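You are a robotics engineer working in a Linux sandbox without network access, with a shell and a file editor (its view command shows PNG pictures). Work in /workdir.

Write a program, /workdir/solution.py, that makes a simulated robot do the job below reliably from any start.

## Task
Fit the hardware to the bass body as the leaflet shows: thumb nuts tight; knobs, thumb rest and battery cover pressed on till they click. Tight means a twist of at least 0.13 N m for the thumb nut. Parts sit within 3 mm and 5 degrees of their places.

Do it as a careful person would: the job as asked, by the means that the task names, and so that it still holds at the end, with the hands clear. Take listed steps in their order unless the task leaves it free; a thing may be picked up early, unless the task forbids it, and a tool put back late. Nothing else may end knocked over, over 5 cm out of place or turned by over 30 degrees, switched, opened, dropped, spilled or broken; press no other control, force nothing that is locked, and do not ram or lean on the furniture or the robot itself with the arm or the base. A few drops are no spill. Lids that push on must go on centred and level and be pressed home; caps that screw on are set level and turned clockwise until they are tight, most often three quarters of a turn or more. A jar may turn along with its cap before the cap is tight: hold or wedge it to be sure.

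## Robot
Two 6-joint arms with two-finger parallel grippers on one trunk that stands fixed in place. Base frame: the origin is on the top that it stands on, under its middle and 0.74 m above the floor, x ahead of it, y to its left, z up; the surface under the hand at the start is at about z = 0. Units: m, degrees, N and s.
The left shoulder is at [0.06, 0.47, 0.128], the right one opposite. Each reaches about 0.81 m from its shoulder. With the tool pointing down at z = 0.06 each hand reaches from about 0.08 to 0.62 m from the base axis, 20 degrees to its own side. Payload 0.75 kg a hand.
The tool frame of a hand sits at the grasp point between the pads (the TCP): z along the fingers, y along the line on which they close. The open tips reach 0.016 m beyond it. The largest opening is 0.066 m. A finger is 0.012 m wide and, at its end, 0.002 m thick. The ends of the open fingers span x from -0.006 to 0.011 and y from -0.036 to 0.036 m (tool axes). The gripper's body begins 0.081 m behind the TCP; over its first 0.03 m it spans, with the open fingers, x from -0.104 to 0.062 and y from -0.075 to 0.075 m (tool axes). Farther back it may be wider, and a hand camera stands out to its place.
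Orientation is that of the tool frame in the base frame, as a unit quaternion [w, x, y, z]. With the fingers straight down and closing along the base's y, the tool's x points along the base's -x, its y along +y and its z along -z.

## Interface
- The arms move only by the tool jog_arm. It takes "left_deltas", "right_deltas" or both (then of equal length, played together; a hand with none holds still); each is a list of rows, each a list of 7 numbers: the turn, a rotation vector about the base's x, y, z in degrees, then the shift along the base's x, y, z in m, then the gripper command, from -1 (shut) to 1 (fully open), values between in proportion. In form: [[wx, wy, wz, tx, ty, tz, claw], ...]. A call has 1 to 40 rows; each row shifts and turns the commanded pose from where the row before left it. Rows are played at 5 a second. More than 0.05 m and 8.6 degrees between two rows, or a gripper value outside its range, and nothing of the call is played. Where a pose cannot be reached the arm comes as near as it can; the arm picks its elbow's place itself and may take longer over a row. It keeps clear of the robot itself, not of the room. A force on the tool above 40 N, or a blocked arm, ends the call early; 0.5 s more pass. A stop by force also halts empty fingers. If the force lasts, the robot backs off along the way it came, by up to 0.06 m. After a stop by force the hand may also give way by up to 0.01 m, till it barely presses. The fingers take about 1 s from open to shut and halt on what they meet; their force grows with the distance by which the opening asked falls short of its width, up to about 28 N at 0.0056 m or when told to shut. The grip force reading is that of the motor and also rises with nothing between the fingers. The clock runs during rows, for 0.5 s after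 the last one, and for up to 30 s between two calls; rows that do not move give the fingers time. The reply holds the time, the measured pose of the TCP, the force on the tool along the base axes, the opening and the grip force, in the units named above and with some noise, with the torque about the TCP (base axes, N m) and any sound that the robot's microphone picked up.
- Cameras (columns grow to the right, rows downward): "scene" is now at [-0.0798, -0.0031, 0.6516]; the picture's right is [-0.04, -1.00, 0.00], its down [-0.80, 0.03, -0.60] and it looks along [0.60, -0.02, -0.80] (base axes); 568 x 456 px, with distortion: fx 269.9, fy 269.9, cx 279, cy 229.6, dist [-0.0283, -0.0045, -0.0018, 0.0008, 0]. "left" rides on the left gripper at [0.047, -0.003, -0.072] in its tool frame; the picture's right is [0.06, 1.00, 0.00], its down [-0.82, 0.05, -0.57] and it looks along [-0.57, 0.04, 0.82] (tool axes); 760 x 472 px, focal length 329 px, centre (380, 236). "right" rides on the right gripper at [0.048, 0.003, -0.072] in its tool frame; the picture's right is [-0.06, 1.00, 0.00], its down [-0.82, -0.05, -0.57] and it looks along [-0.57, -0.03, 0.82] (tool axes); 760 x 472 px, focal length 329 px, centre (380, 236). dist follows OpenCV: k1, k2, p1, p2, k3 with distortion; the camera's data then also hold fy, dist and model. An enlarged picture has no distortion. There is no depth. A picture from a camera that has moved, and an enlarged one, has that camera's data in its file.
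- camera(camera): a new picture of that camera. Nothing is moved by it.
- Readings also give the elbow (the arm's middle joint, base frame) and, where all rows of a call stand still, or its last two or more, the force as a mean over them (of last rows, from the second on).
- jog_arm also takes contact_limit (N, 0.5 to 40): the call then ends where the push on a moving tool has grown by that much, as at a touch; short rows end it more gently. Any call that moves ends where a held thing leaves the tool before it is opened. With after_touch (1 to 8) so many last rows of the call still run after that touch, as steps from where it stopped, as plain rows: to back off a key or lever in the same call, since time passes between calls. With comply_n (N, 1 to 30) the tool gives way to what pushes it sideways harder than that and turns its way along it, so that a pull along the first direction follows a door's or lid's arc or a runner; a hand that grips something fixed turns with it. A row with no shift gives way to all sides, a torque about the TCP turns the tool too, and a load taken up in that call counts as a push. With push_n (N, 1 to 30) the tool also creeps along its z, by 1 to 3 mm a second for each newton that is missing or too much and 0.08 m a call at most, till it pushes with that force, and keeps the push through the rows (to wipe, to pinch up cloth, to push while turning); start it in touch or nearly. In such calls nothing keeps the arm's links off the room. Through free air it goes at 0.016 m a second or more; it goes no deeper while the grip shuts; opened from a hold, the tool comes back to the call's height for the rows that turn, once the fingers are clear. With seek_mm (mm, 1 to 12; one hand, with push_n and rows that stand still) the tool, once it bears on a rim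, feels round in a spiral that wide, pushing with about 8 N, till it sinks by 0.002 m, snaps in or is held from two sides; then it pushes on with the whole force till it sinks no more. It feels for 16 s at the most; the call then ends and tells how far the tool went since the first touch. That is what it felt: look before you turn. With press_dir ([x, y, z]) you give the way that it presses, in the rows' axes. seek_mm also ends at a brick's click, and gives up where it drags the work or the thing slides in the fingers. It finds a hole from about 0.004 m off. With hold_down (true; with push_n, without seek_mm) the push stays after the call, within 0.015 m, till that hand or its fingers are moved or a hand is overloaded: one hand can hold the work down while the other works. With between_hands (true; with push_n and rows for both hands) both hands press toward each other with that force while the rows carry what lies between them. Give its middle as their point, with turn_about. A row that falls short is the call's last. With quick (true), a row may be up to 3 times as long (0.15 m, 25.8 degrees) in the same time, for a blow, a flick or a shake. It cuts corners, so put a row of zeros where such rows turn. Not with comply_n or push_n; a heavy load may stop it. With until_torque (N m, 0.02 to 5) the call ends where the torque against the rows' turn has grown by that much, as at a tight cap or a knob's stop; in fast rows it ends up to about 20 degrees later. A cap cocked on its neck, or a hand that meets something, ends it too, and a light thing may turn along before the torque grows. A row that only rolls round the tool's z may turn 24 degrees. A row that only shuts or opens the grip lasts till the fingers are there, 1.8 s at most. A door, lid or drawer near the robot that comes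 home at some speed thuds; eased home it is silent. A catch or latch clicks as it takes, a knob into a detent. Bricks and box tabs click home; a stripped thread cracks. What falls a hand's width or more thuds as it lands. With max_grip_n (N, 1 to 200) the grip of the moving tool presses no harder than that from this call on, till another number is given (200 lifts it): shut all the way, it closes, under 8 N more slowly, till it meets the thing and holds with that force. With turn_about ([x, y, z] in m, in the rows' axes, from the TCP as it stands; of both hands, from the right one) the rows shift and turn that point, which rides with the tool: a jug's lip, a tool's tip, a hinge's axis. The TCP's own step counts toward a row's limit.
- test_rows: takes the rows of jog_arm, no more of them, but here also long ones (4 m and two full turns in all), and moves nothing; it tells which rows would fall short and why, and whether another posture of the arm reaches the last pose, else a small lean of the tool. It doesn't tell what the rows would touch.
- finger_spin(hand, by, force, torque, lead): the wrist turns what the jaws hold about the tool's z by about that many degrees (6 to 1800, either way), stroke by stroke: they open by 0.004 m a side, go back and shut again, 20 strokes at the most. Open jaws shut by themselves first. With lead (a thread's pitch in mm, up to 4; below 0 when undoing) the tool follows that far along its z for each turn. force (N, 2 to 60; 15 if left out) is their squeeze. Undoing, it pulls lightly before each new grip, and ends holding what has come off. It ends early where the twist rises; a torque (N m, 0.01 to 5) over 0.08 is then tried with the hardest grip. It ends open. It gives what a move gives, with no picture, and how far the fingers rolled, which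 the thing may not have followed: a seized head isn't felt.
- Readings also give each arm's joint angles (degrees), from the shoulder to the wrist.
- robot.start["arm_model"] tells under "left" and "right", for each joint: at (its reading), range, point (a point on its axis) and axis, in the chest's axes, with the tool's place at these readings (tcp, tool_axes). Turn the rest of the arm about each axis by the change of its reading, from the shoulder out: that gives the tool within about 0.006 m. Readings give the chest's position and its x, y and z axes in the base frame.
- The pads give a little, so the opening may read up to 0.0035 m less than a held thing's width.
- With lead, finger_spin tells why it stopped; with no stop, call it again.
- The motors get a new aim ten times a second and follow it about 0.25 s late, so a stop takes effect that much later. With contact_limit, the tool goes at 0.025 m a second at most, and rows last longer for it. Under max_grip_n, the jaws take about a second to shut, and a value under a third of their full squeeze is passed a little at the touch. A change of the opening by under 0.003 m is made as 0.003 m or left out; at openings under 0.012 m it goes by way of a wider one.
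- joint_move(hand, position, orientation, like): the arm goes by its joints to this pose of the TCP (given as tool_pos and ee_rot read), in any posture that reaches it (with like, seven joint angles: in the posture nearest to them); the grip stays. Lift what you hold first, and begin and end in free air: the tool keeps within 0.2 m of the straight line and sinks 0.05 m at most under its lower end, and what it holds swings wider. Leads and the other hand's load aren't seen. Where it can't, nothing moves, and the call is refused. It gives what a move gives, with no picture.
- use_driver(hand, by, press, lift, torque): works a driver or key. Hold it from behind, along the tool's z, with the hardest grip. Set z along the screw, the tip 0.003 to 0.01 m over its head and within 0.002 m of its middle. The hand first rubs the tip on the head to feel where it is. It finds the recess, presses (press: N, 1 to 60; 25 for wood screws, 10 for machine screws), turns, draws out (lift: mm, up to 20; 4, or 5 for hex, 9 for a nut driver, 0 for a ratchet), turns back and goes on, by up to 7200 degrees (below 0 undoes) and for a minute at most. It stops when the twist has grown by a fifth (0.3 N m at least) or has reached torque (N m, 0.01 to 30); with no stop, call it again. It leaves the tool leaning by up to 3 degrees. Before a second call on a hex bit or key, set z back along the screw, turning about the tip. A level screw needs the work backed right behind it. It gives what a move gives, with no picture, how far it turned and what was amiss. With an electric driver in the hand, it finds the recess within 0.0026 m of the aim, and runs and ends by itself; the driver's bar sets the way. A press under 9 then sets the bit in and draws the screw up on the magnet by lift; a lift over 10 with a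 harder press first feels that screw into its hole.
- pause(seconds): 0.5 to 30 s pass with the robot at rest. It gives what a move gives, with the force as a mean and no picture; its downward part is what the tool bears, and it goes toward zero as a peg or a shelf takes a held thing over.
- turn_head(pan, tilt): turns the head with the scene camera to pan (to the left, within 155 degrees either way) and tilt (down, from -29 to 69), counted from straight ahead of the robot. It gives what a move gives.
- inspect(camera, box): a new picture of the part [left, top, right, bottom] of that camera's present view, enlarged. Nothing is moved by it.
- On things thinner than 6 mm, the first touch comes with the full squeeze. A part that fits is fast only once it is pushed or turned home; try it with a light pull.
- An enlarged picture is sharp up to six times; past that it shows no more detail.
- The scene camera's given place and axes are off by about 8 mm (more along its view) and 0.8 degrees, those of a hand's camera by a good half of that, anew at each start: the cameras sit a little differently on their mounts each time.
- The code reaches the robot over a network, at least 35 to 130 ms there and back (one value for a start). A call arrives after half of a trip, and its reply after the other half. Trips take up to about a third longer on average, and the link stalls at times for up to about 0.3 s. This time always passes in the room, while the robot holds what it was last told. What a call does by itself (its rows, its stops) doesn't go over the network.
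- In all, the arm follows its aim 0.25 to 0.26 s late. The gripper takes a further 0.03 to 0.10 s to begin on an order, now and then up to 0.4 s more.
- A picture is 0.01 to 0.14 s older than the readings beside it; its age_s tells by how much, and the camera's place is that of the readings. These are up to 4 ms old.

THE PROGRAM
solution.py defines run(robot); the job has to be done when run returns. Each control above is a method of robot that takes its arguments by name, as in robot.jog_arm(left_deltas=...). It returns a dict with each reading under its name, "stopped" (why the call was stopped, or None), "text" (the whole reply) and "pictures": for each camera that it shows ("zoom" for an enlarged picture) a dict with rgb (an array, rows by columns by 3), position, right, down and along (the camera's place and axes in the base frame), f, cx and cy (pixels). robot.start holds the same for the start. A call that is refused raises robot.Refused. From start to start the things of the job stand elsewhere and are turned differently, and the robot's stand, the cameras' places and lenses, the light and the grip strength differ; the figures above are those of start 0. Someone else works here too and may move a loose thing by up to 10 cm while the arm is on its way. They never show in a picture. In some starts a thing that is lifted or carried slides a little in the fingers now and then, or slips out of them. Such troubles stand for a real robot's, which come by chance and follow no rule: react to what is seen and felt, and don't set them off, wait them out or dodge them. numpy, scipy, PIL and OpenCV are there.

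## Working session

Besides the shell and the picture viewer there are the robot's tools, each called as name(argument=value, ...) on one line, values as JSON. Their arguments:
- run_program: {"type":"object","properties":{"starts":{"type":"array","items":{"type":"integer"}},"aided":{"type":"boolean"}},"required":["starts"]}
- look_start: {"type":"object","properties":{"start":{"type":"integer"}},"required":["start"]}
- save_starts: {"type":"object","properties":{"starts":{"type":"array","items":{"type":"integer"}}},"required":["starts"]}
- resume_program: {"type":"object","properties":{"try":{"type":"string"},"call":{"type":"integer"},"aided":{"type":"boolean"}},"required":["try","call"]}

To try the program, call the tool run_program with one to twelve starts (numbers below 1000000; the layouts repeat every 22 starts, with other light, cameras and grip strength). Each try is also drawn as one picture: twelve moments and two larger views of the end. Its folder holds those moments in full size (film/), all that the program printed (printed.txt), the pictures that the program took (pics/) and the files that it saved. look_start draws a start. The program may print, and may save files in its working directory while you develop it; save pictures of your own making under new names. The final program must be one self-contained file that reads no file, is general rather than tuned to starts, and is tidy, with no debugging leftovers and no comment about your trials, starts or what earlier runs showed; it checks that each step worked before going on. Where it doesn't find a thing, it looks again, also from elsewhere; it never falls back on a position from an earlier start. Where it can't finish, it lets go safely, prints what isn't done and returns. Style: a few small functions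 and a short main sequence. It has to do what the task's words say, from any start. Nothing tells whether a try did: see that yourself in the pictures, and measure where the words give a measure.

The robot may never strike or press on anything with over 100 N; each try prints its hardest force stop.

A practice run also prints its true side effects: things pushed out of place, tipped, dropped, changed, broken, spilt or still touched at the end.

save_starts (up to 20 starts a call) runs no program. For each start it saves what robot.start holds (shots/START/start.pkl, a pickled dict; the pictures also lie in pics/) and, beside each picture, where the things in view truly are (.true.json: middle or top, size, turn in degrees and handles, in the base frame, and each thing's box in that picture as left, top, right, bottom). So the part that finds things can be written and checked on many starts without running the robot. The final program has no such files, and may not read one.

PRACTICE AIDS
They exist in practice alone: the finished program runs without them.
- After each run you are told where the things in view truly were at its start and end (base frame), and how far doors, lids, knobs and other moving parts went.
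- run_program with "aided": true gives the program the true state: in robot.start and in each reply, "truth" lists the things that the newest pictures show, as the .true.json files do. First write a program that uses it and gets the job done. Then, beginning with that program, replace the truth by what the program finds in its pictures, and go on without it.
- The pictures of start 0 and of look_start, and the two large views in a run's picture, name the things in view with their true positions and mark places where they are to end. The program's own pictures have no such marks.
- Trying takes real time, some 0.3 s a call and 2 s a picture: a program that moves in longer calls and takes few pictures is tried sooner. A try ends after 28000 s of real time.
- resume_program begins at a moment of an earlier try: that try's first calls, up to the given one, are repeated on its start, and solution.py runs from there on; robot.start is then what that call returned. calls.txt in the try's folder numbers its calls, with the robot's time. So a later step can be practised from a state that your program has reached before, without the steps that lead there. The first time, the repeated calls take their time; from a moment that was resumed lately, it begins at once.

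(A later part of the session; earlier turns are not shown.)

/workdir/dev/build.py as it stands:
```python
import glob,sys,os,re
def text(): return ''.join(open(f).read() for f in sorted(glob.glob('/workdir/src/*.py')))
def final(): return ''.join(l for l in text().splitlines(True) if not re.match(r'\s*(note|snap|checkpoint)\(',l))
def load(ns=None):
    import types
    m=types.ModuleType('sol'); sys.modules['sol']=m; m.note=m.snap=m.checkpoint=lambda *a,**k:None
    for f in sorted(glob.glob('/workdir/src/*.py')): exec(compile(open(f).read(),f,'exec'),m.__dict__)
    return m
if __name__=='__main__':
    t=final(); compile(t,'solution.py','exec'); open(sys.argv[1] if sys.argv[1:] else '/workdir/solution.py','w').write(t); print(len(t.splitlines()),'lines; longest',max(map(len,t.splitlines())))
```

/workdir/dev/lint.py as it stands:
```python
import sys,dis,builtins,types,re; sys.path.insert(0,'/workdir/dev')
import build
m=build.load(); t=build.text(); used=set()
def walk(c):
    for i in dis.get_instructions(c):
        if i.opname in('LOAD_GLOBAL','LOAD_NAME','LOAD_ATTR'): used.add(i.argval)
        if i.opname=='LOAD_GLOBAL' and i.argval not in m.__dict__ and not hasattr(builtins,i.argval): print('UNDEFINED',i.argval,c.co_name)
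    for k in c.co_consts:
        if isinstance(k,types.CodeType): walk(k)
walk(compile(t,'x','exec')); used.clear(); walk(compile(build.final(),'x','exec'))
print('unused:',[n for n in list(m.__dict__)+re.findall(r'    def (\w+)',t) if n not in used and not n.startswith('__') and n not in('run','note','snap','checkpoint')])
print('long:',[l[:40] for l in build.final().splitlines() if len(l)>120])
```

```bash
cd /workdir && cp -r src /tmp/src_031 && python3 dev/rep.py 031_ | cut -c1-1300
```

```text
031_start48 2008s | 0@45 knbL0~ knbR0 <67:knob DROP> <69:knob> ex knbR0 <86:knob BACK tilt 0> <88:knob DROP> <90:knob> ex knbR0 <106:knob BACK tilt 1> | 1@113 thtR0 <123:thumb nut DROP> <125:thumb nut> ex thtR0 <142:thumb nut BACK tilt None> <144:thumb nut DROP> <146:thumb nut> ex thtR56^ ex thtR0 <180:thumb nut BACK tilt None> | 2@187 saeR0 <197:saddle DROP> <199:saddle> ex saeR0 <216:saddle BACK tilt 0> <218:saddle DROP> <220:saddle> ex saeR34^ ex saeR34^ <254:saddle held thing left tool> ex saeR45^ <273:saddle held thing left tool> ex saeR35F <291:at 42 N (readings are from after stop)> <296:saddle no hand can take saddle> ex saeR35F ex saeR45^ <320:saddle lies otherwise than was thought> saeR56^ ex saeR8 <351:saddle BACK tilt 10> | 3@360 bayL0 <372:battery DROP> <374:battery> ex bayL34^ ex bayL0 <409:battery BACK tilt 1> <411:battery DROP> <413:battery> ex bayL45^ ex bayL34^ ex bayL45^ <471:attery lies otherwise than was thought> bayL0 <484:battery BACK tilt 0> | 4@491 knbR0 <502:knob DROP> <504:knob> ex <740:knob TIMEOUT> | 5@745 saeR8 <757:saddle DROP> <759:saddle> ex saeL0^ ex saeL0~ saeR0 <811:saddle BACK tilt 0> <813:saddle DROP> <815:saddle> ex saeL0^ ex saeL45^ ex saeL34^ ex saeL34^ ex saeL0~ saeR0 <957:saddle BACK tilt 1>
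031_start49 2052s | 0@45 thtL8 <55:thumb rest DROP> <57:thumb rest> ex thtL11^ <85:thumb rest hand does not get there> thtL11^ <93:b rest lies otherwise than was thought> thtL34^ ex thtL8 <125:thumb rest BACK tilt 179> P0 <179:thumb rest thumb rest does not go home> P0 <220:thumb rest thumb rest does not go home> P0 <262:thumb rest thumb rest does not go home> P0 <308:thumb rest thumb rest does not go home> P0 <349:thumb rest thumb rest does not go home> P0 <388:thumb rest thumb rest does not go home> P0 <430:thumb rest thumb rest does not go home> P0 <474:thumb rest thumb rest does not go home> P0 <517:thumb rest GAVE UP> | 1@517 saeR0 <528:saddle DROP> <530:saddle> ex saeR34^ ex saeR34^ ex saeR34^ ex saeR0 <641:saddle BACK tilt 0> <643:saddle DROP> <645:saddle> ex saeR56^ <677:saddle held thing left tool> ex saeR0^ ex saeR34^ <707:saddle lies otherwise than was thought> saeR34^ <719:saddle held thing left tool> ex saeL34^ <732:saddle lies otherwise than was thought> saeR34^ ex saeR0 <762:saddle BACK tilt 0> | 2@768 knbL8 <779:knob DROP> <781:knob> ex knbR0 <798:knob BACK tilt 0> <800:knob DROP> <802:knob> ex knbL34^ ex knbR0 <840:knob BACK tilt 0> | 3@848 thtR0 <857:thumb nut DROP> <859:thumb nut> ex thtR34^ ex thtL0 <896:thumb nut BACK tilt None> <898:thumb nut DROP> <900:thum
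031_start50 2196s | 0@45 coeR0~ coeR0 <69:control plate DROP> <71:control plate> ex coeL0V ex coeL4 <109:control plate BACK tilt 0> <111:control plate DROP> <113:control plate> ex <122:l plate no hand can take control plate> ex <131:l plate no hand can take control plate> ex <140:l plate no hand can take control plate> ex <149:l plate no hand can take control plate> ex <158:l plate no hand can take control plate> ex <167:l plate no hand can take control plate> ex <176:l plate no hand can take control plate> <179:control plate TIMEOUT> | 1@184 breR0 <194:bridge plate DROP> <196:bridge plate> ex breR0 <213:bridge plate BACK tilt 1> <215:bridge plate DROP> <217:bridge plate> ex breR0 <234:bridge plate BACK tilt 0> | 2@241 ex <258:l plate no hand can take control plate> ex <267:l plate no hand can take control plate> ex <276:l plate no hand can take control plate> ex <286:l plate no hand can take control plate> ex <296:l plate no hand can take control plate> ex <305:l plate no hand can take control plate> ex <314:l plate no hand can take control plate> ex <323:l plate no hand can take control plate> ex <332:l plate no hand can take control plate> ex <341:l plate no hand can take control plate> ex <350:l plate no hand can take control plate> <353:control plate TIMEOUT> | 3@359 pipL0 <
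031_start51 1777s | 0@45 coeR0~ <47:late control plate is not where it was> ex coeR0~ coeL0 <97:control plate DROP> <99:control plate> ex coeL0 <117:control plate BACK tilt 1> <119:control plate DROP> <121:control plate> !reach ex coeL0^ ex coeL0 <158:control plate BACK tilt 0> | 1@164 pipL0 <174:pickup DROP> <176:pickup> ex pipL0 <207:pickup BACK tilt 0> <209:pickup DROP> <211:pickup> ex pipL0 <243:pickup BACK tilt 0> | 2@249 bayL0 <258:battery DROP> <260:battery> ex bayR0 <277:battery BACK tilt 1> <279:battery DROP> <281:battery> ex bayR0 <300:battery BACK tilt 1> | 3@308 saeR0 <319:saddle DROP> <321:saddle> ex saeR0 <339:saddle BACK tilt 1> <341:saddle DROP> <343:saddle> ex saeL0 <361:saddle BACK tilt 1> | 4@368 knbL0 <379:knob DROP> <381:knob> ex knbL46F ex knbL34^ ex knbL0 <449:knob BACK tilt 0> <451:knob DROP> <453:knob> ex knbL45^ ex knbL0 <487:knob BACK tilt 0> | 5@494 thtR0~ thtL0 <520:thumb nut DROP> <522:thumb nut> ex thtL11F <542:thumb nut fingers missed thumb nut> ex thtL8F ex thtL34^ ex thtL34^ ex thtL0 <614:thumb nut BACK tilt 0> <616:thumb nut DROP> <618:thumb nut> ex thtL0^ ex thtL34^ ex thtL0 <683:thumb nut BACK tilt 0> | 6@691 coeL0 <702:control plate DROP> <704:control plate> ex coeL0 <721:control plate BACK tilt 0> <723:control plate DROP> <725:control plate>
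```

```bash
cd /workdir && wc -l src/*.py && python3 dev/lint.py; ls runs | tail -8; cat solution.py
```

```text
    87 src/a_geometry.py
    63 src/b_shapes.py
   227 src/c_edges.py
   126 src/d_kit.py
   167 src/e_body.py
   181 src/f_parts.py
   210 src/g_arm.py
   400 src/h_plan.py
   249 src/i_bench.py
   122 src/j_handle.py
   290 src/k_fitting.py
   144 src/l_search.py
   131 src/m_main.py
  2397 total
unused: ['misses', 'crease', 'shortfall', 'misses', 'would_scrape']
long: ['    starts = search(view, kind.shape, [u', '    flat = right_way_round(view, kind, r', '        self.call("joint_move", hand=sel', '        stopped = self.play([np.zeros(6)', '                    onward = np.minimum(', '    joints = arm.solve(np.array([moved(t', '    fits += [refine(view, kind.shape, vi', '        own += costs + relief.cramp(arm,']
030_start45
030_start46
030_start47
030_start52
031_start48
031_start49
031_start50
031_start51
import sys,os; sys.path.insert(0,'/workdir/dev')
import harness as H
T={48:['knob','thumb nut','saddle','battery','knob','saddle','thumb nut','knob'],
   49:['thumb rest','saddle','knob','thumb nut','battery','preamp','saddle','knob'],
   50:['control plate','bridge plate','control plate','pickup','battery cover','knob','saddle'],
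   51:['control plate','pickup','battery','saddle','knob','thumb nut','control plate','battery cover']}
def run(robot):
    n=int(os.getcwd().split('start')[-1].split('/')[0]); H.S.TIME_ALLOWED=3100
    H.main(robot,lambda rb:H.trials(rb,n,T[n]) if n in T else H.S.run(rb))
```

```bash
cd /workdir && python3 dev/rep.py 031_ | cut -c1280-3000
```

```text
b nut DROP> <900:thumb nut> ex thtR0 <929:thumb nut BACK tilt None> | 4@936 bayL0~ bayR0 <964:battery DROP> <966:battery> ex bayR0 <984:battery BACK tilt 0> <986:battery DROP> <988:battery> ex bayR0^ ex bayR0 <1024:battery BACK tilt 0> | 5@1031 prpL0~ prpR8 <1055:preamp DROP> <1057:preamp> ex prpR0 <1074:preamp BACK tilt 1> <1076:preamp DROP> <1078:preamp> ex prpR45^ ex prpR0 <1113:preamp BACK tilt 0>
EOUT> | 3@359 pipL0 <369:pickup DROP> <371:pickup> ex pipL34^ <382:pickup lies otherwise than was thought> pipL34^ ex pipL34^ <407:pickup lies otherwise than was thought> pipL34^ <415:at 50 N (readings are from after stop)> pipL34^ <422:pickup lies otherwise than was thought> pipL34^ <430:at 47 N (readings are from after stop)> pipL34^ <437:pickup lies otherwise than was thought> pipL34^ <445:at 46 N (readings are from after stop)> pipL34^ <452:pickup lies otherwise than was thought> pipL45^ <460:at 51 N (readings are from after stop
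> <725:control plate> ex coeL5F ex coeL0 <760:control plate BACK tilt 0> | 7@766 barL0 <776:battery cover DROP> <778:battery cover> ex barL0 <795:battery cover BACK tilt 0> <797:battery cover DROP> <799:battery cover> ex barL0 <817:battery cover BACK tilt 1>
```

```bash
cd /workdir && cat src/h_plan.py src/i_bench.py
```

```text
# ---------------------------------------------------------------- planning

RAIL_POINTS = lattice((-30, 30), (-76, 76), (-125, -80), pitch=30)
HAND_POINTS = np.vstack([RAIL_POINTS,
                         lattice((-104, -45), (-23, 23), (-150, -80), pitch=30),
                         lattice((38, 62), (-12, 12), (-90, -60), pitch=30),
                         lattice((-30, 30), (-30, 30), (-230, -150), pitch=60)])
OPEN_MIDDLE = np.array([330, 0])  # where the arms have the most room
EASY_REACH = (220, -380), (380, 380)
SEEN_POINTS = lattice((-4, 44), (-120, 120), (35, 35), pitch=12)
LINK_POINTS = (np.array([(1, 0, 0), (-1, 0, 0), (0, 1, 0), (0, -1, 0), (0, 0, -1)])
               * np.array([60, 50, 35, 35, 35])[:, None, None])


def finger_points(opening):
    return np.vstack([wedge[:4] + share * (wedge[[6, 4, 7, 5]] - wedge[:4])
                      for wedge in fingers(opening) for share in (0, 0.1, 0.2, 0.35, 0.6)] + knuckles(opening))


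def link_points(arm, joints):
    bend, elbow, wrist = forward(arm.shoulder, joints)[1]
    links = np.stack([bend, elbow, wrist, (2 * elbow + wrist) / 3, (elbow + 2 * wrist) / 3], -2)
    return (links[..., None, :] + LINK_POINTS).reshape(links.shape[:-2] + (25, 3))


class Relief:
    """All that the arms must keep clear of: a map of heights, and the tall things that stand around it."""
    CORNER, CELL, SHAPE = np.array([-400.0, -900.0]), 1.5, (1200, 900)

    def __init__(self, table, leaflet, body, parts):
        self.table, self.leaflet, self.height = table, leaflet, np.zeros(self.SHAPE, np.float32)
        self.lay(loop(2000, 400, 0, 0, 0, table[1] + 195), 2)
        rim = carry(body, np.insert(BODY_RIM, 2, -1, axis=1))
        for side in zip(rim, np.roll(rim, 1, 0)):
            self.add(np.array(side), 3)
        self.lay(rim, BODY_TOP)
        for mouth, depth in POCKETS + [NECK_POCKET, (BODY_SLOPE, 1)]:
            self.lay(carry(body, mouth), BODY_TOP - depth, lower=True)
        for stud in STUDS:
            self.add(carry(body, stud), 1)
        for solid in ROBOT_FEET:
            self.add(solid, 5)
        for part in parts:
            for solid in part.kind.shape.solids:
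                self.add(carry(part.pose, solid), 3 if part.place is None else 0.3)

    def lay(self, points, height, lower=False):
        mask = np.zeros(self.SHAPE, np.uint8)
        paint(mask, points, self.CORNER, self.CELL, 1)
        self.height[(mask > 0) & ((self.height > height) | (not lower))] = height

    def add(self, solid, margin):
        plan = solid[:, None, :2] + margin * circle(2, 0)[:, :2]
        hull = cv2.convexHull(plan.reshape(-1, 2).astype(np.float32))[:, 0]
        low = np.clip(np.floor((hull.min(0) - self.CORNER) / self.CELL).astype(int), 0, None)
        high = np.ceil((hull.max(0) - self.CORNER) / self.CELL).astype(int) + 1
        window = self.height[low[1]:high[1], low[0]:high[0]]
        mask = np.zeros(window.shape, np.uint8)
        if mask.size:
            paint(mask, hull, self.CORNER + low * self.CELL, self.CELL, 1)
            np.maximum(window, mask * np.float32(solid[:, 2].max()), out=window)

    def under(self, points):
        cells = np.rint((points[..., :2] - self.CORNER) / self.CELL).astype(int)
        return self.height[np.clip(cells[..., 1], 0, self.SHAPE[0] - 1), np.clip(cells[..., 0], 0, self.SHAPE[1] - 1)]

    def above(self, points):
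        """The least height of some points over the map."""
        return (points[..., 2] - self.under(points)).min(-1)

    def room(self, points):
        """How near some points may still come to the robot's mast, the walls and the leaflet."""
        x, y, z = np.moveaxis(points, -1, 0)
        back, side, _ = np.moveaxis(carry(inverse(self.leaflet), points), -1, 0)
        mast = np.hypot(np.maximum(x - 20, 0), np.maximum(np.abs(y) - 20, 0)) - 27
        leaflet = np.maximum.reduce([z / 2 - 0.87 * back, np.abs(side) - 212, z - 262]) - 10
        return np.minimum.reduce([mast, leaflet, y - self.table[0] - 15, self.table[2] - x - 15]).min(-1)

    def clear_by(self, points):
        """The lesser of height and room; room has a margin in it already, so it counts double."""
        return np.minimum(self.above(points), 2 * self.room(points))

    def clearance(self, arm, joints, load):
        """How clear of everything the arm's links, its hand, and the points of a load are."""
        tool = forward(arm.shoulder, joints)[0]
        hand = carry(tool, HAND_POINTS)
        rail = hand[..., :len(RAIL_POINTS), :]
        off_shoulder = (np.linalg.norm(rail[..., :2] - arm.shoulder[:2], axis=-1)
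                        - np.interp(rail[..., 2], (130, 230, 270), (111, 80, 0)))
        points = np.concatenate([hand - 6 * UP, link_points(arm, joints), carry(tool, load)], -2)
        return np.minimum(off_shoulder.min(-1), self.clear_by(points))

    def cramp(self, arm, tools):
        """A cost for tool poses that leave the arm little room to come and go."""
        links = self.room(link_points(arm, arm.solve(backed_off(tools, 45))))
        room = np.minimum(links + 15, self.room(carry(tools, HAND_POINTS)))
        return np.where(links > 2, np.maximum(40 - room, 0) / 30, np.inf)

    def lack_of_grain(self, tools):
        """A cost for tool poses from which the hand's camera sees little of the body's bare top."""
        patches = carry(tools, SEEN_POINTS)[..., None, :] + lattice((-9, 9), (-9, 9), (0, 0), pitch=18)
        return 15 * np.maximum(0.1 - (self.under(patches) == BODY_TOP).all(-1).mean(-1), 0)


@dataclass(eq=False)
class Grasp:
    tool: np.ndarray  # in the part's frame
    width: float
    opening: float  # of the fingers on their way to the part and from it
    cost: float = 0.0


@dataclass
class Leg:
    """One carrying of a part by one arm, either to its place or to a spot from which it is taken again."""
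    cost: float
    arm: Arm
    grasp: Grasp
    start: np.ndarray
    goal: np.ndarray
    purpose: str  # "fit", "relay", "turn", "topple" or "fetch"


def tool_at(tips, yaw, lean, centre=TIPS):
    """The pose of a tool that points down, leans about its closing axis and has its tips at a point."""
    return upright(*tips, yaw) @ twist(np.r_[0, lean, 0, 0, 0, 0]) @ FINGERS_DOWN @ pose_of(None, -centre)


def grasps_across(kind, yaw, width, tips, spare, most=40):
    """Grasps from above that close along one line and lean in various ways."""
    centre = TIPS * [kind.fixing != "screw", 1, 1]
    return [Grasp(tool_at((0, 0, tips), yaw + flip, lean * DEG, centre), width, min(width + spare, FULL_OPENING))
            for flip in ((0, np.pi) if kind.ways == 1 else (0,))
            for lean in (0, 4, -4, 8, -8, 16, -16, 24, -24, 32, -32, 40, -40) if abs(lean) <= most]


def fitting_grasps(kind, spare):
    """Grasps from above, with which the part can be fitted."""
    sides = [(0, kind.size[1]), (np.pi / 2, kind.size[0])][:2 if kind.ways else 1]
    return sum((grasps_across(kind, yaw, width, kind.tips, spare) for yaw, width in sides if width < WIDEST_GRASP), [])


def carrying_grasps(kind, spare):
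    """Grasps from above; a long part may also be taken nearer to an end, or lengthwise by its handle."""
    grasps, length = fitting_grasps(kind, spare), kind.size * (kind.size > WIDEST_GRASP)
    grasps += [replace(grasp, tool=pose_of(None, share * length) @ grasp.tool, cost=norm(share * length) / 30)
               for grasp in grasps for share in (0.18, -0.18, 0.36, -0.36) if length.any()]
    if kind.handle:
        grasps += [replace(grasp, cost=2.5) for grasp in grasps_across(kind, *kind.handle, min(spare, 10), most=24)]
    return grasps


def turning_grasps(kind, spare):
    """Grasps on the part's middle from all around."""
    frames = [turn([0, 0, np.pi / 2]), np.eye(3), turn([np.pi / 2, 0, 0])]
    return [Grasp(pose_of(frame, kind.middle) @ tool_at((0, 0, 0), flip, lean) @ upright(z=2), width,
                  min(width + spare, FULL_OPENING))
            for frame, width in zip(frames, kind.size) if width < WIDEST_GRASP
            for flip in (0, np.pi) for lean in np.arange(0, 360, 11.25) * DEG]


def edge_grasps(kind, spare):
    """Grasps on the two faces of a plate that stands on its long edge."""
    top = carry(kind.on_side, (0, 0, kind.thickness / 2)) + (kind.size[:2].min() / 2 - 14) * UP
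    yaw = np.arctan2(*kind.lengthwise[1::-1])
    return [Grasp(inverse(kind.on_side) @ tool_at(top + way * kind.lengthwise, yaw + flip, lean * DEG),
                  kind.thickness, kind.thickness + spare, abs(lean) / 10)
            for way in (19, -19) for flip in (0, np.pi) for lean in (0, 12, -12, 24, -24)]


def skewed(grasp, angle, deeper):
    """The grasp with the hand leaning toward one finger."""
    pivot = pose_of(None, TIPS)
    tool = grasp.tool @ pivot @ twist(np.r_[angle, 0, 0, 0, 0, deeper]) @ inverse(pivot)
    return replace(grasp, tool=tool, cost=grasp.cost + abs(angle) / (5 * DEG) - deeper / 3)


def tipping(kind, grasp, rest):
    """A small turn about the closing axis that spares the hand a steep lean; let go, the part falls back to rest."""
    up, pivot = rest[2, :3], pose_of(grasp.tool[:3, :3], kind.middle)
    toppling = np.arctan2(np.abs(np.cross(up, grasp.tool[:3, 1])) @ kind.size, np.abs(up) @ kind.size)
    tips = np.array([pivot @ twist(np.r_[0, angle, 0, 0, 0, 0]) @ inverse(pivot)
                     for angle in np.array([0, 1, -1, 2, -2]) * 11.25 * DEG if abs(angle) <= 0.57 * toppling])
    return tips[np.maximum(lean_of(rest @ tips @ grasp.tool), 35 * DEG).argmin()]


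def backed_off(tool, distance):
    return tool @ upright(z=-distance)


def lean_of(tools):
    return np.pi - tilt_of(tools)


def strain(arm, tools, rise):
    """How awkward it is to work at these tool poses and so many mm above them; infinite if out of reach."""
    joints = arm.solve(np.stack([tools, upright(z=rise) @ tools]))
    cost = np.maximum(42 - joints[1, ..., 2] / DEG, 0) / 15 + np.maximum(np.abs(joints[0, ..., 5]) / DEG - 90, 0) / 150
    for mishap in arm.mishaps:
        alike = np.sum(tools[..., :3, :3] * mishap[:3, :3], (-1, -2)) > 1 + 2 * np.cos(25 * DEG)
        cost += 1.5 * (alike & (np.linalg.norm(tools[..., :3, 3] - mishap[:3, 3], axis=-1) < 60))
    return np.where((arm.room_to_move(joints).min(0) > 0) & (lean_of(tools) < 62 * DEG), cost, np.inf), joints[0]


def rate_grasps(relief, arm, kind, poses, grasps, fitting=False):
    """The cost of each grasp on a part that stands at each pose, and the symmetric pose that gives it."""
    poses = np.array(poses)[:, None] @ kind.turns
    costs = np.full((len(poses), len(grasps), len(kind.turns)), np.inf)
    for index, grasp in enumerate(grasps):
        tools = poses @ grasp.tool
        cost, joints = strain(arm, tools, kind.travel + 5 if fitting else 12)
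        load = np.vstack([finger_points(grasp.width + 6 if fitting else grasp.opening), finger_points(grasp.width + 2)])
        possible = np.isfinite(cost)
        possible[possible] = relief.clearance(arm, joints[possible], load) > 0.7 - kind.sink * fitting
        cost += lean_of(tools) / DEG / (25 if not fitting else 2 if kind.fixing == "screw" else 7)
        cost += max(grasp.width - 42, 0) / 8 + grasp.cost + (relief.lack_of_grain(tools) if fitting else 0)
        costs[:, index][possible] = cost[possible] + relief.cramp(arm, tools[possible])
    return costs.min(2), poses[np.arange(len(poses))[:, None], costs.argmin(2)]


def free_spots(relief, kind, rest, centre, pitch, margin):
    """Poses around a point in which the part can rest free on the table or on the body, and what each costs."""
    grid = lattice(*[(middle - 190, middle + 190) for middle in centre[:2]], pitch=pitch)
    ways = kind.ways if abs(rest[2, 2]) > 0.5 else 1
    yaws = np.arange(0, 360 / ways, pitch) * DEG if ways else [0]
    spots = np.array([upright(x, y, 0, yaw) for yaw in yaws for x, y in grid])
    spots[:, 2, 3] = relief.under(spots[:, :3, 3])
    spots = spots[np.isin(spots[:, 2, 3], (0, BODY_TOP))]
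    half = np.abs(rest[:2, :3]) @ kind.size / 2 + margin
    around = carry(spots, lattice(*zip(-half, half), (0, 0), pitch=5))
    borne = (relief.under(around) == spots[:, 2, 3, None]).mean(1)
    spots = spots[(relief.clear_by(around) >= 0) & (borne >= (0.7 if kind.long else 1))]
    return spots @ rest, np.linalg.norm(spots[:, :2, 3] - centre[:2], axis=1) / 1000 + spots[:, 2, 3] / 100


def cheapest(costs, count):
    return [index for index in np.argsort(costs)[:count] if np.isfinite(costs[index])]


class Planner:
    """Chooses the arm and the grasp for one part's next move."""
    RELAY_COST = 1.5

    def __init__(self, relief, arms, part):
        self.relief, self.arms, self.part, self.kind = relief, arms, part, part.kind

    def rate(self, arm, poses, grasps, fitting=False):
        return rate_grasps(self.relief, arm, self.kind, poses, grasps, fitting)

    def rate_taking(self, arm, grasps):
        """Costs and poses for taking the part where it lies."""
        return [rated[0] for rated in self.rate(arm, [self.part.pose], grasps)]

    def open_spots(self, rest, margin=20):
        return free_spots(self.relief, self.kind, rest, np.clip(self.part.pose[:2, 3], *EASY_REACH), 30, margin)

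    def laying(self, arm, grasps, spots, spot_costs, purpose):
        """The best leg that takes the part with one of the grasps and sets it on one of the spots."""
        costs, starts = self.rate_taking(arm, grasps)
        spots, spot_costs = spots[np.isfinite(spot_costs)], spot_costs[np.isfinite(spot_costs)]
        if not len(spots):
            return []
        leans = lean_of(spots[0] @ np.array([grasp.tool for grasp in grasps]))
        legs = []
        for index in cheapest(np.where(leans < 85 * DEG, costs + leans ** 2, np.inf), 8):
            grasp = grasps[index]
            tip = tipping(self.kind, grasp, spots[0]) if purpose == "turn" else np.eye(4)
            laying, goals = self.rate(arm, spots, [replace(grasp, tool=tip @ grasp.tool)])
            laying = laying[:, 0] + costs[index] + spot_costs
            goal = goals[laying.argmin(), 0]
            lift = carry(goal, self.kind.points)[:, 2].min() - carry(goal @ tip, self.kind.points)[:, 2].min()
            legs.append(Leg(laying.min(), arm, grasp, starts[index], raised(goal @ tip, lift), purpose))
        return legs

    def toward(self, seat, spare):
        """Legs that bring an upright part to its seat, or to a spot from which it gets there better."""
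        grasps, legs = fitting_grasps(self.kind, spare), []
        taking = {arm: self.rate_taking(arm, grasps) for arm in self.arms}
        fitting = {arm: [rated[0] for rated in self.rate(arm, [seat], grasps, True)] for arm in self.arms}
        for arm in self.arms:
            legs += [Leg(*entry, "fit") for entry in zip(taking[arm][0] + fitting[arm][0], [arm] * len(grasps), grasps,
                                                         taking[arm][1], fitting[arm][1])]
        least = sum(min(costs.min() for costs, _ in rated.values()) for rated in (taking, fitting))
< truncated lines 286-347 >
...ray([moved(tool, np.r_[0, 0, 0, rise * UP + way * inward / norm(inward)]) for way in pulls]))
    return joints[np.argmax(joints[:, 2] > 28 * DEG)]


def within_reach(arm, tool):
    return forward(arm.shoulder, overhead(arm, tool, 0, 0))[0]


def joint_path(arm, stations):
    """Joint angles, one per row, that lead through the stations."""
    path = []
    for before, after in zip(stations, stations[1:]):
        way = norm(gap(forward(arm.shoulder, after)[0], forward(arm.shoulder, before)[0])[3:])
        rows = int(max(way / 28, np.abs(after - before).max() / (7 * DEG))) + 1
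        path += [before + share * (after - before) for share in np.linspace(0, 1, rows + 1)[1:]]


def stations(arm, tool, load):
    """Joint angles through which to leave a tool pose or to come to it, and what each costs."""
    low, inward = carry(tool, load)[:, 2].min(), np.r_[OPEN_MIDDLE - tool[:2, 3], 0]
    found = [(0, arm.solve(tool))]
    for height, (pull, shift) in product((45, 62, 88, 130, 200), ((0, 0), (50, 0), (0, 50), (130, 0), (0, 130))):
        aside = moved(tool, np.r_[0, 0, 0, inward * min(shift / (norm(inward) + 1), 1)])
        if height > low or (height == 45 and pull + shift):
            rise = max(height - low, 0)
            found.append((rise + 0.4 * (pull + shift), overhead(arm, aside, rise, pull)))
    return found


def plan_route(relief, arm, goal, load):
    """The lowest path to a tool pose on which arm and load keep well clear of everything, or None."""
    first, last, ends = arm.joints, arm.solve(goal), np.array([arm.tool[:3, 3], goal[:3, 3]])
    at_ends = np.minimum([relief.clearance(arm, first, load), 0], -3)

    def shortfall(start, end):
        knots = np.vstack([start, joint_path(arm, [start, end])])
        dense = np.vstack([knots[:-1] + share * np.diff(knots, axis=0) for share in (0.25, 0.5, 0.75, 1)])
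        from_ends = np.linalg.norm(forward(arm.shoulder, dense)[0][:, None, :3, 3] - ends, axis=2)
        wanted = np.minimum((at_ends + from_ends * np.where(at_ends < -8, 0.9, 0.5)).min(1), 16)
        return max((wanted - relief.clearance(arm, dense, load)).max(), 0)

    leaving = [(shortfall(first, joints), cost, joints) for cost, joints in stations(arm, arm.tool, load)]
    coming = [(shortfall(joints, last), cost, joints) for cost, joints in stations(arm, goal, load)]
    routes = sorted(((10 * max(one[0], other[0]) + (one[1] + other[1]) / 10, one, other)
                     for one, other in product(leaving, coming)), key=lambda route: route[0])
    best, least = None, np.inf
    for cost, one, other in routes:
        if cost >= least:
            break
        short = max(one[0], other[0], shortfall(one[2], other[2]))
        if short < 12 and 10 * short + (one[1] + other[1]) / 10 < least:
            best, least = [first, one[2], other[2], last], 10 * short + (one[1] + other[1]) / 10
    return best and joint_path(arm, best)


# ---------------------------------------------------------------- the bench

TIME_ALLOWED = 4000  # seconds
HEAD_AIMS = [(0, 58), (3, 55), (-3, 61)]  # pan and tilt in degrees
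WHOLE_TABLE = (20, 80, 548, 355)  # in the scene camera's picture
SEARCH_ORDER = ["pickup", "control plate", "bridge plate", "preamp", "battery", "battery cover", "thumb rest", "knob",
                "thumb nut", "saddle"]


class Bench:
    """What is known of the table: the room, the body and every part."""

    def __init__(self, robot):
        self.robot = robot
        self.arms = [Arm(robot, hand) for hand in SHOULDERS]
        self.parts, self.working, self.last_seen, self.body_in_doubt = [], None, None, False
        self.deadline = robot.start["time"] + TIME_ALLOWED
        self.table = self.leaflet = self.body = self.grain = self.scene_pose = self.bare = None

    def relief(self, without=None):
        return Relief(self.table, self.leaflet, self.body, [part for part in self.parts if part is not without])

    def travel(self, arm, goal):
        """Moves a hand and its load through free air, as near to the goal as is safe; the other hand parks first."""
        if arm.reply["time"] > self.deadline:
            raise OutOfTime("the job takes too long")
        if self.working not in (None, arm):
            self.park()
        self.working = arm
        relief, load = self.relief(arm.held), finger_points(arm.claw if arm.held is None else arm.opening)
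        if arm.held is not None:
            load = np.vstack([load, carry(arm.grip, arm.held.kind.bulk)])
        goal = within_reach(arm, raised(goal, np.clip(8 - relief.above(carry(goal, load)), 0, 25)))
        path = plan_route(relief, arm, goal, load)
        if path is None:
            arm.mishaps.append(goal)
            raise Trouble("no clear way for the arm")
        arm.follow(path)

    def park(self):
        if self.working is not None:
            self.travel(self.working, parking_pose(self.working))
        self.working = None

    def scene(self, box, zoom):
        """The scene camera's view of a box of its picture, joined from enlarged tiles."""
        shape = self.robot.start["pictures"]["scene"]["rgb"].shape
        size = np.array(shape[1::-1]) / zoom
        counts = np.maximum(np.ceil((np.subtract(box[2:], box[:2]) - 0.1 * size) / (0.9 * size)), 1).astype(int)
        middles = [(box[i] + box[i + 2]) / 2 + (np.arange(counts[i]) - (counts[i] - 1) / 2) * 0.9 * size[i]
                   for i in (0, 1)]
        tiles = [enlarge(self.robot, "scene", (x, y), shape, zoom) for y in middles[1] for x in middles[0]]
        return join_tiles(tiles, picture_pose(tiles[0]) if self.scene_pose is None else self.scene_pose)

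    def scene_of(self, points, zoom):
        plain = View(self.robot.start["pictures"]["scene"], self.scene_pose)
        pixels = plain.project(points)
        return self.scene(np.r_[pixels.min(0), pixels.max(0)], zoom)

    def hide_surroundings(self, view):
        """Leaves only the table, and what lies on it, unhidden."""
        right, left, far = self.table
        view.hidden |= ~silhouette(view, loop(far + 20, left - right - 16, 0, 0, far / 2 - 18, (left + right) / 2))
        view.hide([LEAFLET], self.leaflet, 3)
        view.hide(ROBOT_FEET, np.eye(4), 5)

    def hide_fixtures(self, view):
        """Leaves only the table and the loose parts unhidden."""
        self.hide_surroundings(view)
        walls = [np.array([(*corner, z) for corner in side for z in (0, -BODY_TOP)])
                 for side in zip(BODY_RIM, np.roll(BODY_RIM, 1, 0))]
        view.hide(walls, self.body, 3)
        top = view.project(carry(self.body, np.insert(BODY_RIM, 2, 0, axis=1)))
        cv2.fillPoly(view.hidden, [top.astype(np.int32)], 1)

    def move_body(self, pose):
        """Notes the body's new pose; what lies on it has gone along."""
        body = upright(*pose[:2, 3], BODY_TOP, yaw_of(pose))
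        for part in self.parts:
            if part.place is not None:
                part.pose = body @ part.place
        self.body = body

    def hide_parts(self, view, body, but=None):
        """Marks the known parts as hidden; with but, only those that may stand in front of that one."""
        poses = {part: part.pose if part.place is None else body @ part.place for part in self.parts}
        poses.update({arm.held: arm.tool @ arm.grip for arm in self.arms if arm.held})
        tops = {part: carry(pose, part.kind.points)[:, 2].max() for part, pose in poses.items()}
        for part, pose in poses.items():
            if part is not but and tops[part] > tops.get(but, 0) - 2:
                view.hide(part.kind.shape.solids, pose, 1.5)

    def sight_body(self, arm):
        """The body's pose as this arm has it just here, or None if too little of it is seen; and the picture."""
        for second_look in (False, True):
            view, body = arm.look(), self.body
            self.hide_parts(view, body)
            view.hide(STUDS, body, 2)
            if second_look:
                body = self.grain.search(view, body)
                view = arm.view(view.picture)
                self.hide_parts(view, body)
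                view.hide(STUDS, body, 2)
            assumed = view.pose
            patches = self.grain.place_camera(view, body, spread((0.25, 0.25, 1.5), 3))
            body = assumed @ inverse(view.pose) @ body
            note("  body", patches, gap(body, self.body))
            if patches >= 15 and (second_look or abs(body[2, 3] - BODY_TOP) < 4):
                self.move_body(body)
                return body, view.picture
            arm.call("pause", seconds=0.5)
        snap("nobody", view, [(BODY, self.body)])
        return None, view.picture

    def locate_body(self, arm):
        body, picture = self.sight_body(arm)
        if body is None:
            self.body_in_doubt = True
            raise Trouble("the body is not where it was")
        return body, picture

    def lose(self, part, point):
        self.parts.remove(part)
        self.last_seen = point


def parking_pose(arm):
    return upright(300, arm.shoulder[1], 280) @ FINGERS_DOWN


def survey(bench):
    """Finds the body, the leaflet and the table's edges; returns the view of the whole table."""
    for arm in bench.arms:
        arm.jump(parking_pose(arm))
    for pan, tilt in HEAD_AIMS:
        bench.robot.turn_head(pan=pan, tilt=tilt)
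        bench.scene_pose = None
        view = bench.scene(WHOLE_TABLE, 3)
        bench.scene_pose, bench.body = levelled(view.pose, find_body(view).pose)
        close = bench.scene_of(carry(bench.body, np.insert(BODY_RIM * 0.9, 2, 0, axis=1)), 5)
        body = refine(close, BODY, bench.body, spread(1, 10), 1.5)
        if body.support > 0.6:
            break
    else:
        raise Trouble("the body was not found")
    bench.grain = Grain(close, body.pose)
    bench.scene_pose, bench.body = levelled(close.pose, body.pose)
    view.pose = bench.scene_pose
    bench.leaflet = find_leaflet(view).pose
    view.hide([LEAFLET], bench.leaflet, 3)
    bench.table = find_table(view)
    return view


def list_parts(bench, view):
    """Lists the parts that the scene camera's view shows on the table."""
    view.pose = bench.scene_pose
    bench.hide_fixtures(view)
    maps = colour_maps(view)
    for kind in sorted(KINDS, key=lambda kind: SEARCH_ORDER.index(kind.name)):
        for _, pose in find_kind(view, kind, len(kind.places), maps):
            bench.parts.append(Part(kind, upright(*pose[:2, 3], 0, yaw_of(pose))))
            taken = silhouette(view, carry(pose, kind.points), 2)
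            view.hidden[taken] = 1
            for colour in maps.values():
                colour[taken] = 0
            note("found", kind.name, _, pose[:2, 3])
    view.hidden[:] = 0
    for part in bench.parts:
        view.hide([part.kind.points], part.pose, 7)
    bench.bare = filled(view.smooth, view.hidden)


# ---------------------------------------------------------------- calibration

def fit_fingers(arm, view):
    """Where the finger wedges are seen, in the tool frame that the camera's given place implies."""
    view.pose, shape = arm.mount, Shape(fingers(arm.opening))
    view.hidden[:] = 1
    view.hidden[:400, 120:-120] = 0
    starts = [pose for z in range(-15, 16, 3) for pose in search(view, shape, [upright(z=z)], 13, 1, 2)]
    return max((refine(view, shape, np.eye(4), spread(0.45, 5), 1.5, start=pose) for pose in starts),
               key=lambda fit: fit.strength)


def viewpoints(bench, arm, count):
    """Tool poses in varied postures from which the hand's camera looks at the body from well above it."""
    bearing = np.arctan2(*(bench.body[:2, 3] - arm.shoulder[:2])[::-1])
    tools = []
    for x, y, roll, out, side, distance in product((-20, 50, 120), (-50, 0, 50), (-75, -35, 0, 35, 75), (-12, 0, 22),
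                                                   (-18, 0, 18), (200, 250)):
        tool = (upright(yaw=bearing) @ twist(np.r_[side * DEG, -out * DEG, 0, 0, 0, 0]) @ upright(yaw=roll * DEG)
                @ FINGERS_DOWN)
        tool[:3, 3] = carry(bench.body, (x, y, 0)) - carry(tool @ arm.eye, (0, -0.2 * distance, distance))
        tools.append(tool)
    tools = np.array(tools)
    joints = arm.solve(tools)
    usable = ((arm.room_to_move(joints) > 6 * DEG) & ((tools @ arm.eye)[:, 2, 2] < -0.62) & (tools[:, 2, 3] > 125)
              & (bench.relief().clearance(arm, joints, finger_points(FULL_OPENING)) > 50))
    tools, joints = tools[usable], joints[usable] * [2, 1.5, 1.5, 1, 1, 0.7]
    chosen = [np.linalg.norm(joints - joints.mean(0), axis=1).argmin()]
    while len(chosen) < count:
        chosen.append(np.linalg.norm(joints[:, None] - joints[chosen], axis=2).min(1).argmax())
    return tools[chosen[:1] + sorted(chosen[1:], key=lambda index: joints[index, 5])]


def adjust(bench, sightings, body, eyes):
    """Fits each arm's joint offsets, shoulder and camera, and the body's place, to the sightings of the body."""
    doubts = np.r_[np.full(6, 2.5 * DEG), 0.7, 0.7, 2, spread(0.4, (0.4, 0.4, 0.8))]

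    def misses(values):
        bench.body = moved(body, np.r_[0, 0, values[:3] * [1 * DEG, 12, 12], 0])
        for arm, own in zip(bench.arms, values[3:].reshape(2, -1) * doubts):
            arm.offsets, arm.shoulder = own[:6], arm.nominal_shoulder + own[6:9]
            arm.eye = twist(own[9:]) @ eyes.get(arm, arm.mount)
        return np.concatenate([values] + [
            gap(bench.body @ camera, forward(arm.shoulder, read + arm.offsets)[0] @ arm.eye) / spread(0.12, 0.6)
            for arm, read, camera in sightings])

    misses(optimize.least_squares(misses, np.zeros(3 + 2 * len(doubts)), loss="soft_l1", f_scale=2).x)


def calibrate(bench):
    """Learns where each hand and its camera truly are for given readings."""
    body, sightings, eyes = bench.body, [], {}
    for arm in bench.arms:
        best = Fit(np.eye(4))
        for tool in viewpoints(bench, arm, 8):
            with suppress(Trouble):
                bench.travel(arm, tool)
            view = arm.look()
            if best.support < 0.85:
                seen = fit_fingers(arm, View(view.picture, arm.mount))
                best = max(best, seen, key=lambda fit: fit.strength)
                eyes[arm] = arm.eye = inverse(best.pose) @ arm.mount
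                view = arm.view(view.picture)
            view.hide(STUDS, bench.body, 5)
            patches = bench.grain.place_camera(view, bench.body, spread(5, 25), True)
            if patches >= 30:
                sightings.append((arm, arm.read, inverse(bench.body) @ view.pose))
                adjust(bench, sightings, body, eyes)
            note("cal", arm.hand, patches, best.support)
        if sum(sighting[0] is arm for sighting in sightings) < 4:
            raise Trouble(f"the {arm.hand} hand's camera did not see the body")
    bench.park()
    shift = bench.body @ inverse(body)
    bench.scene_pose, bench.leaflet = shift @ bench.scene_pose, shift @ bench.leaflet
```

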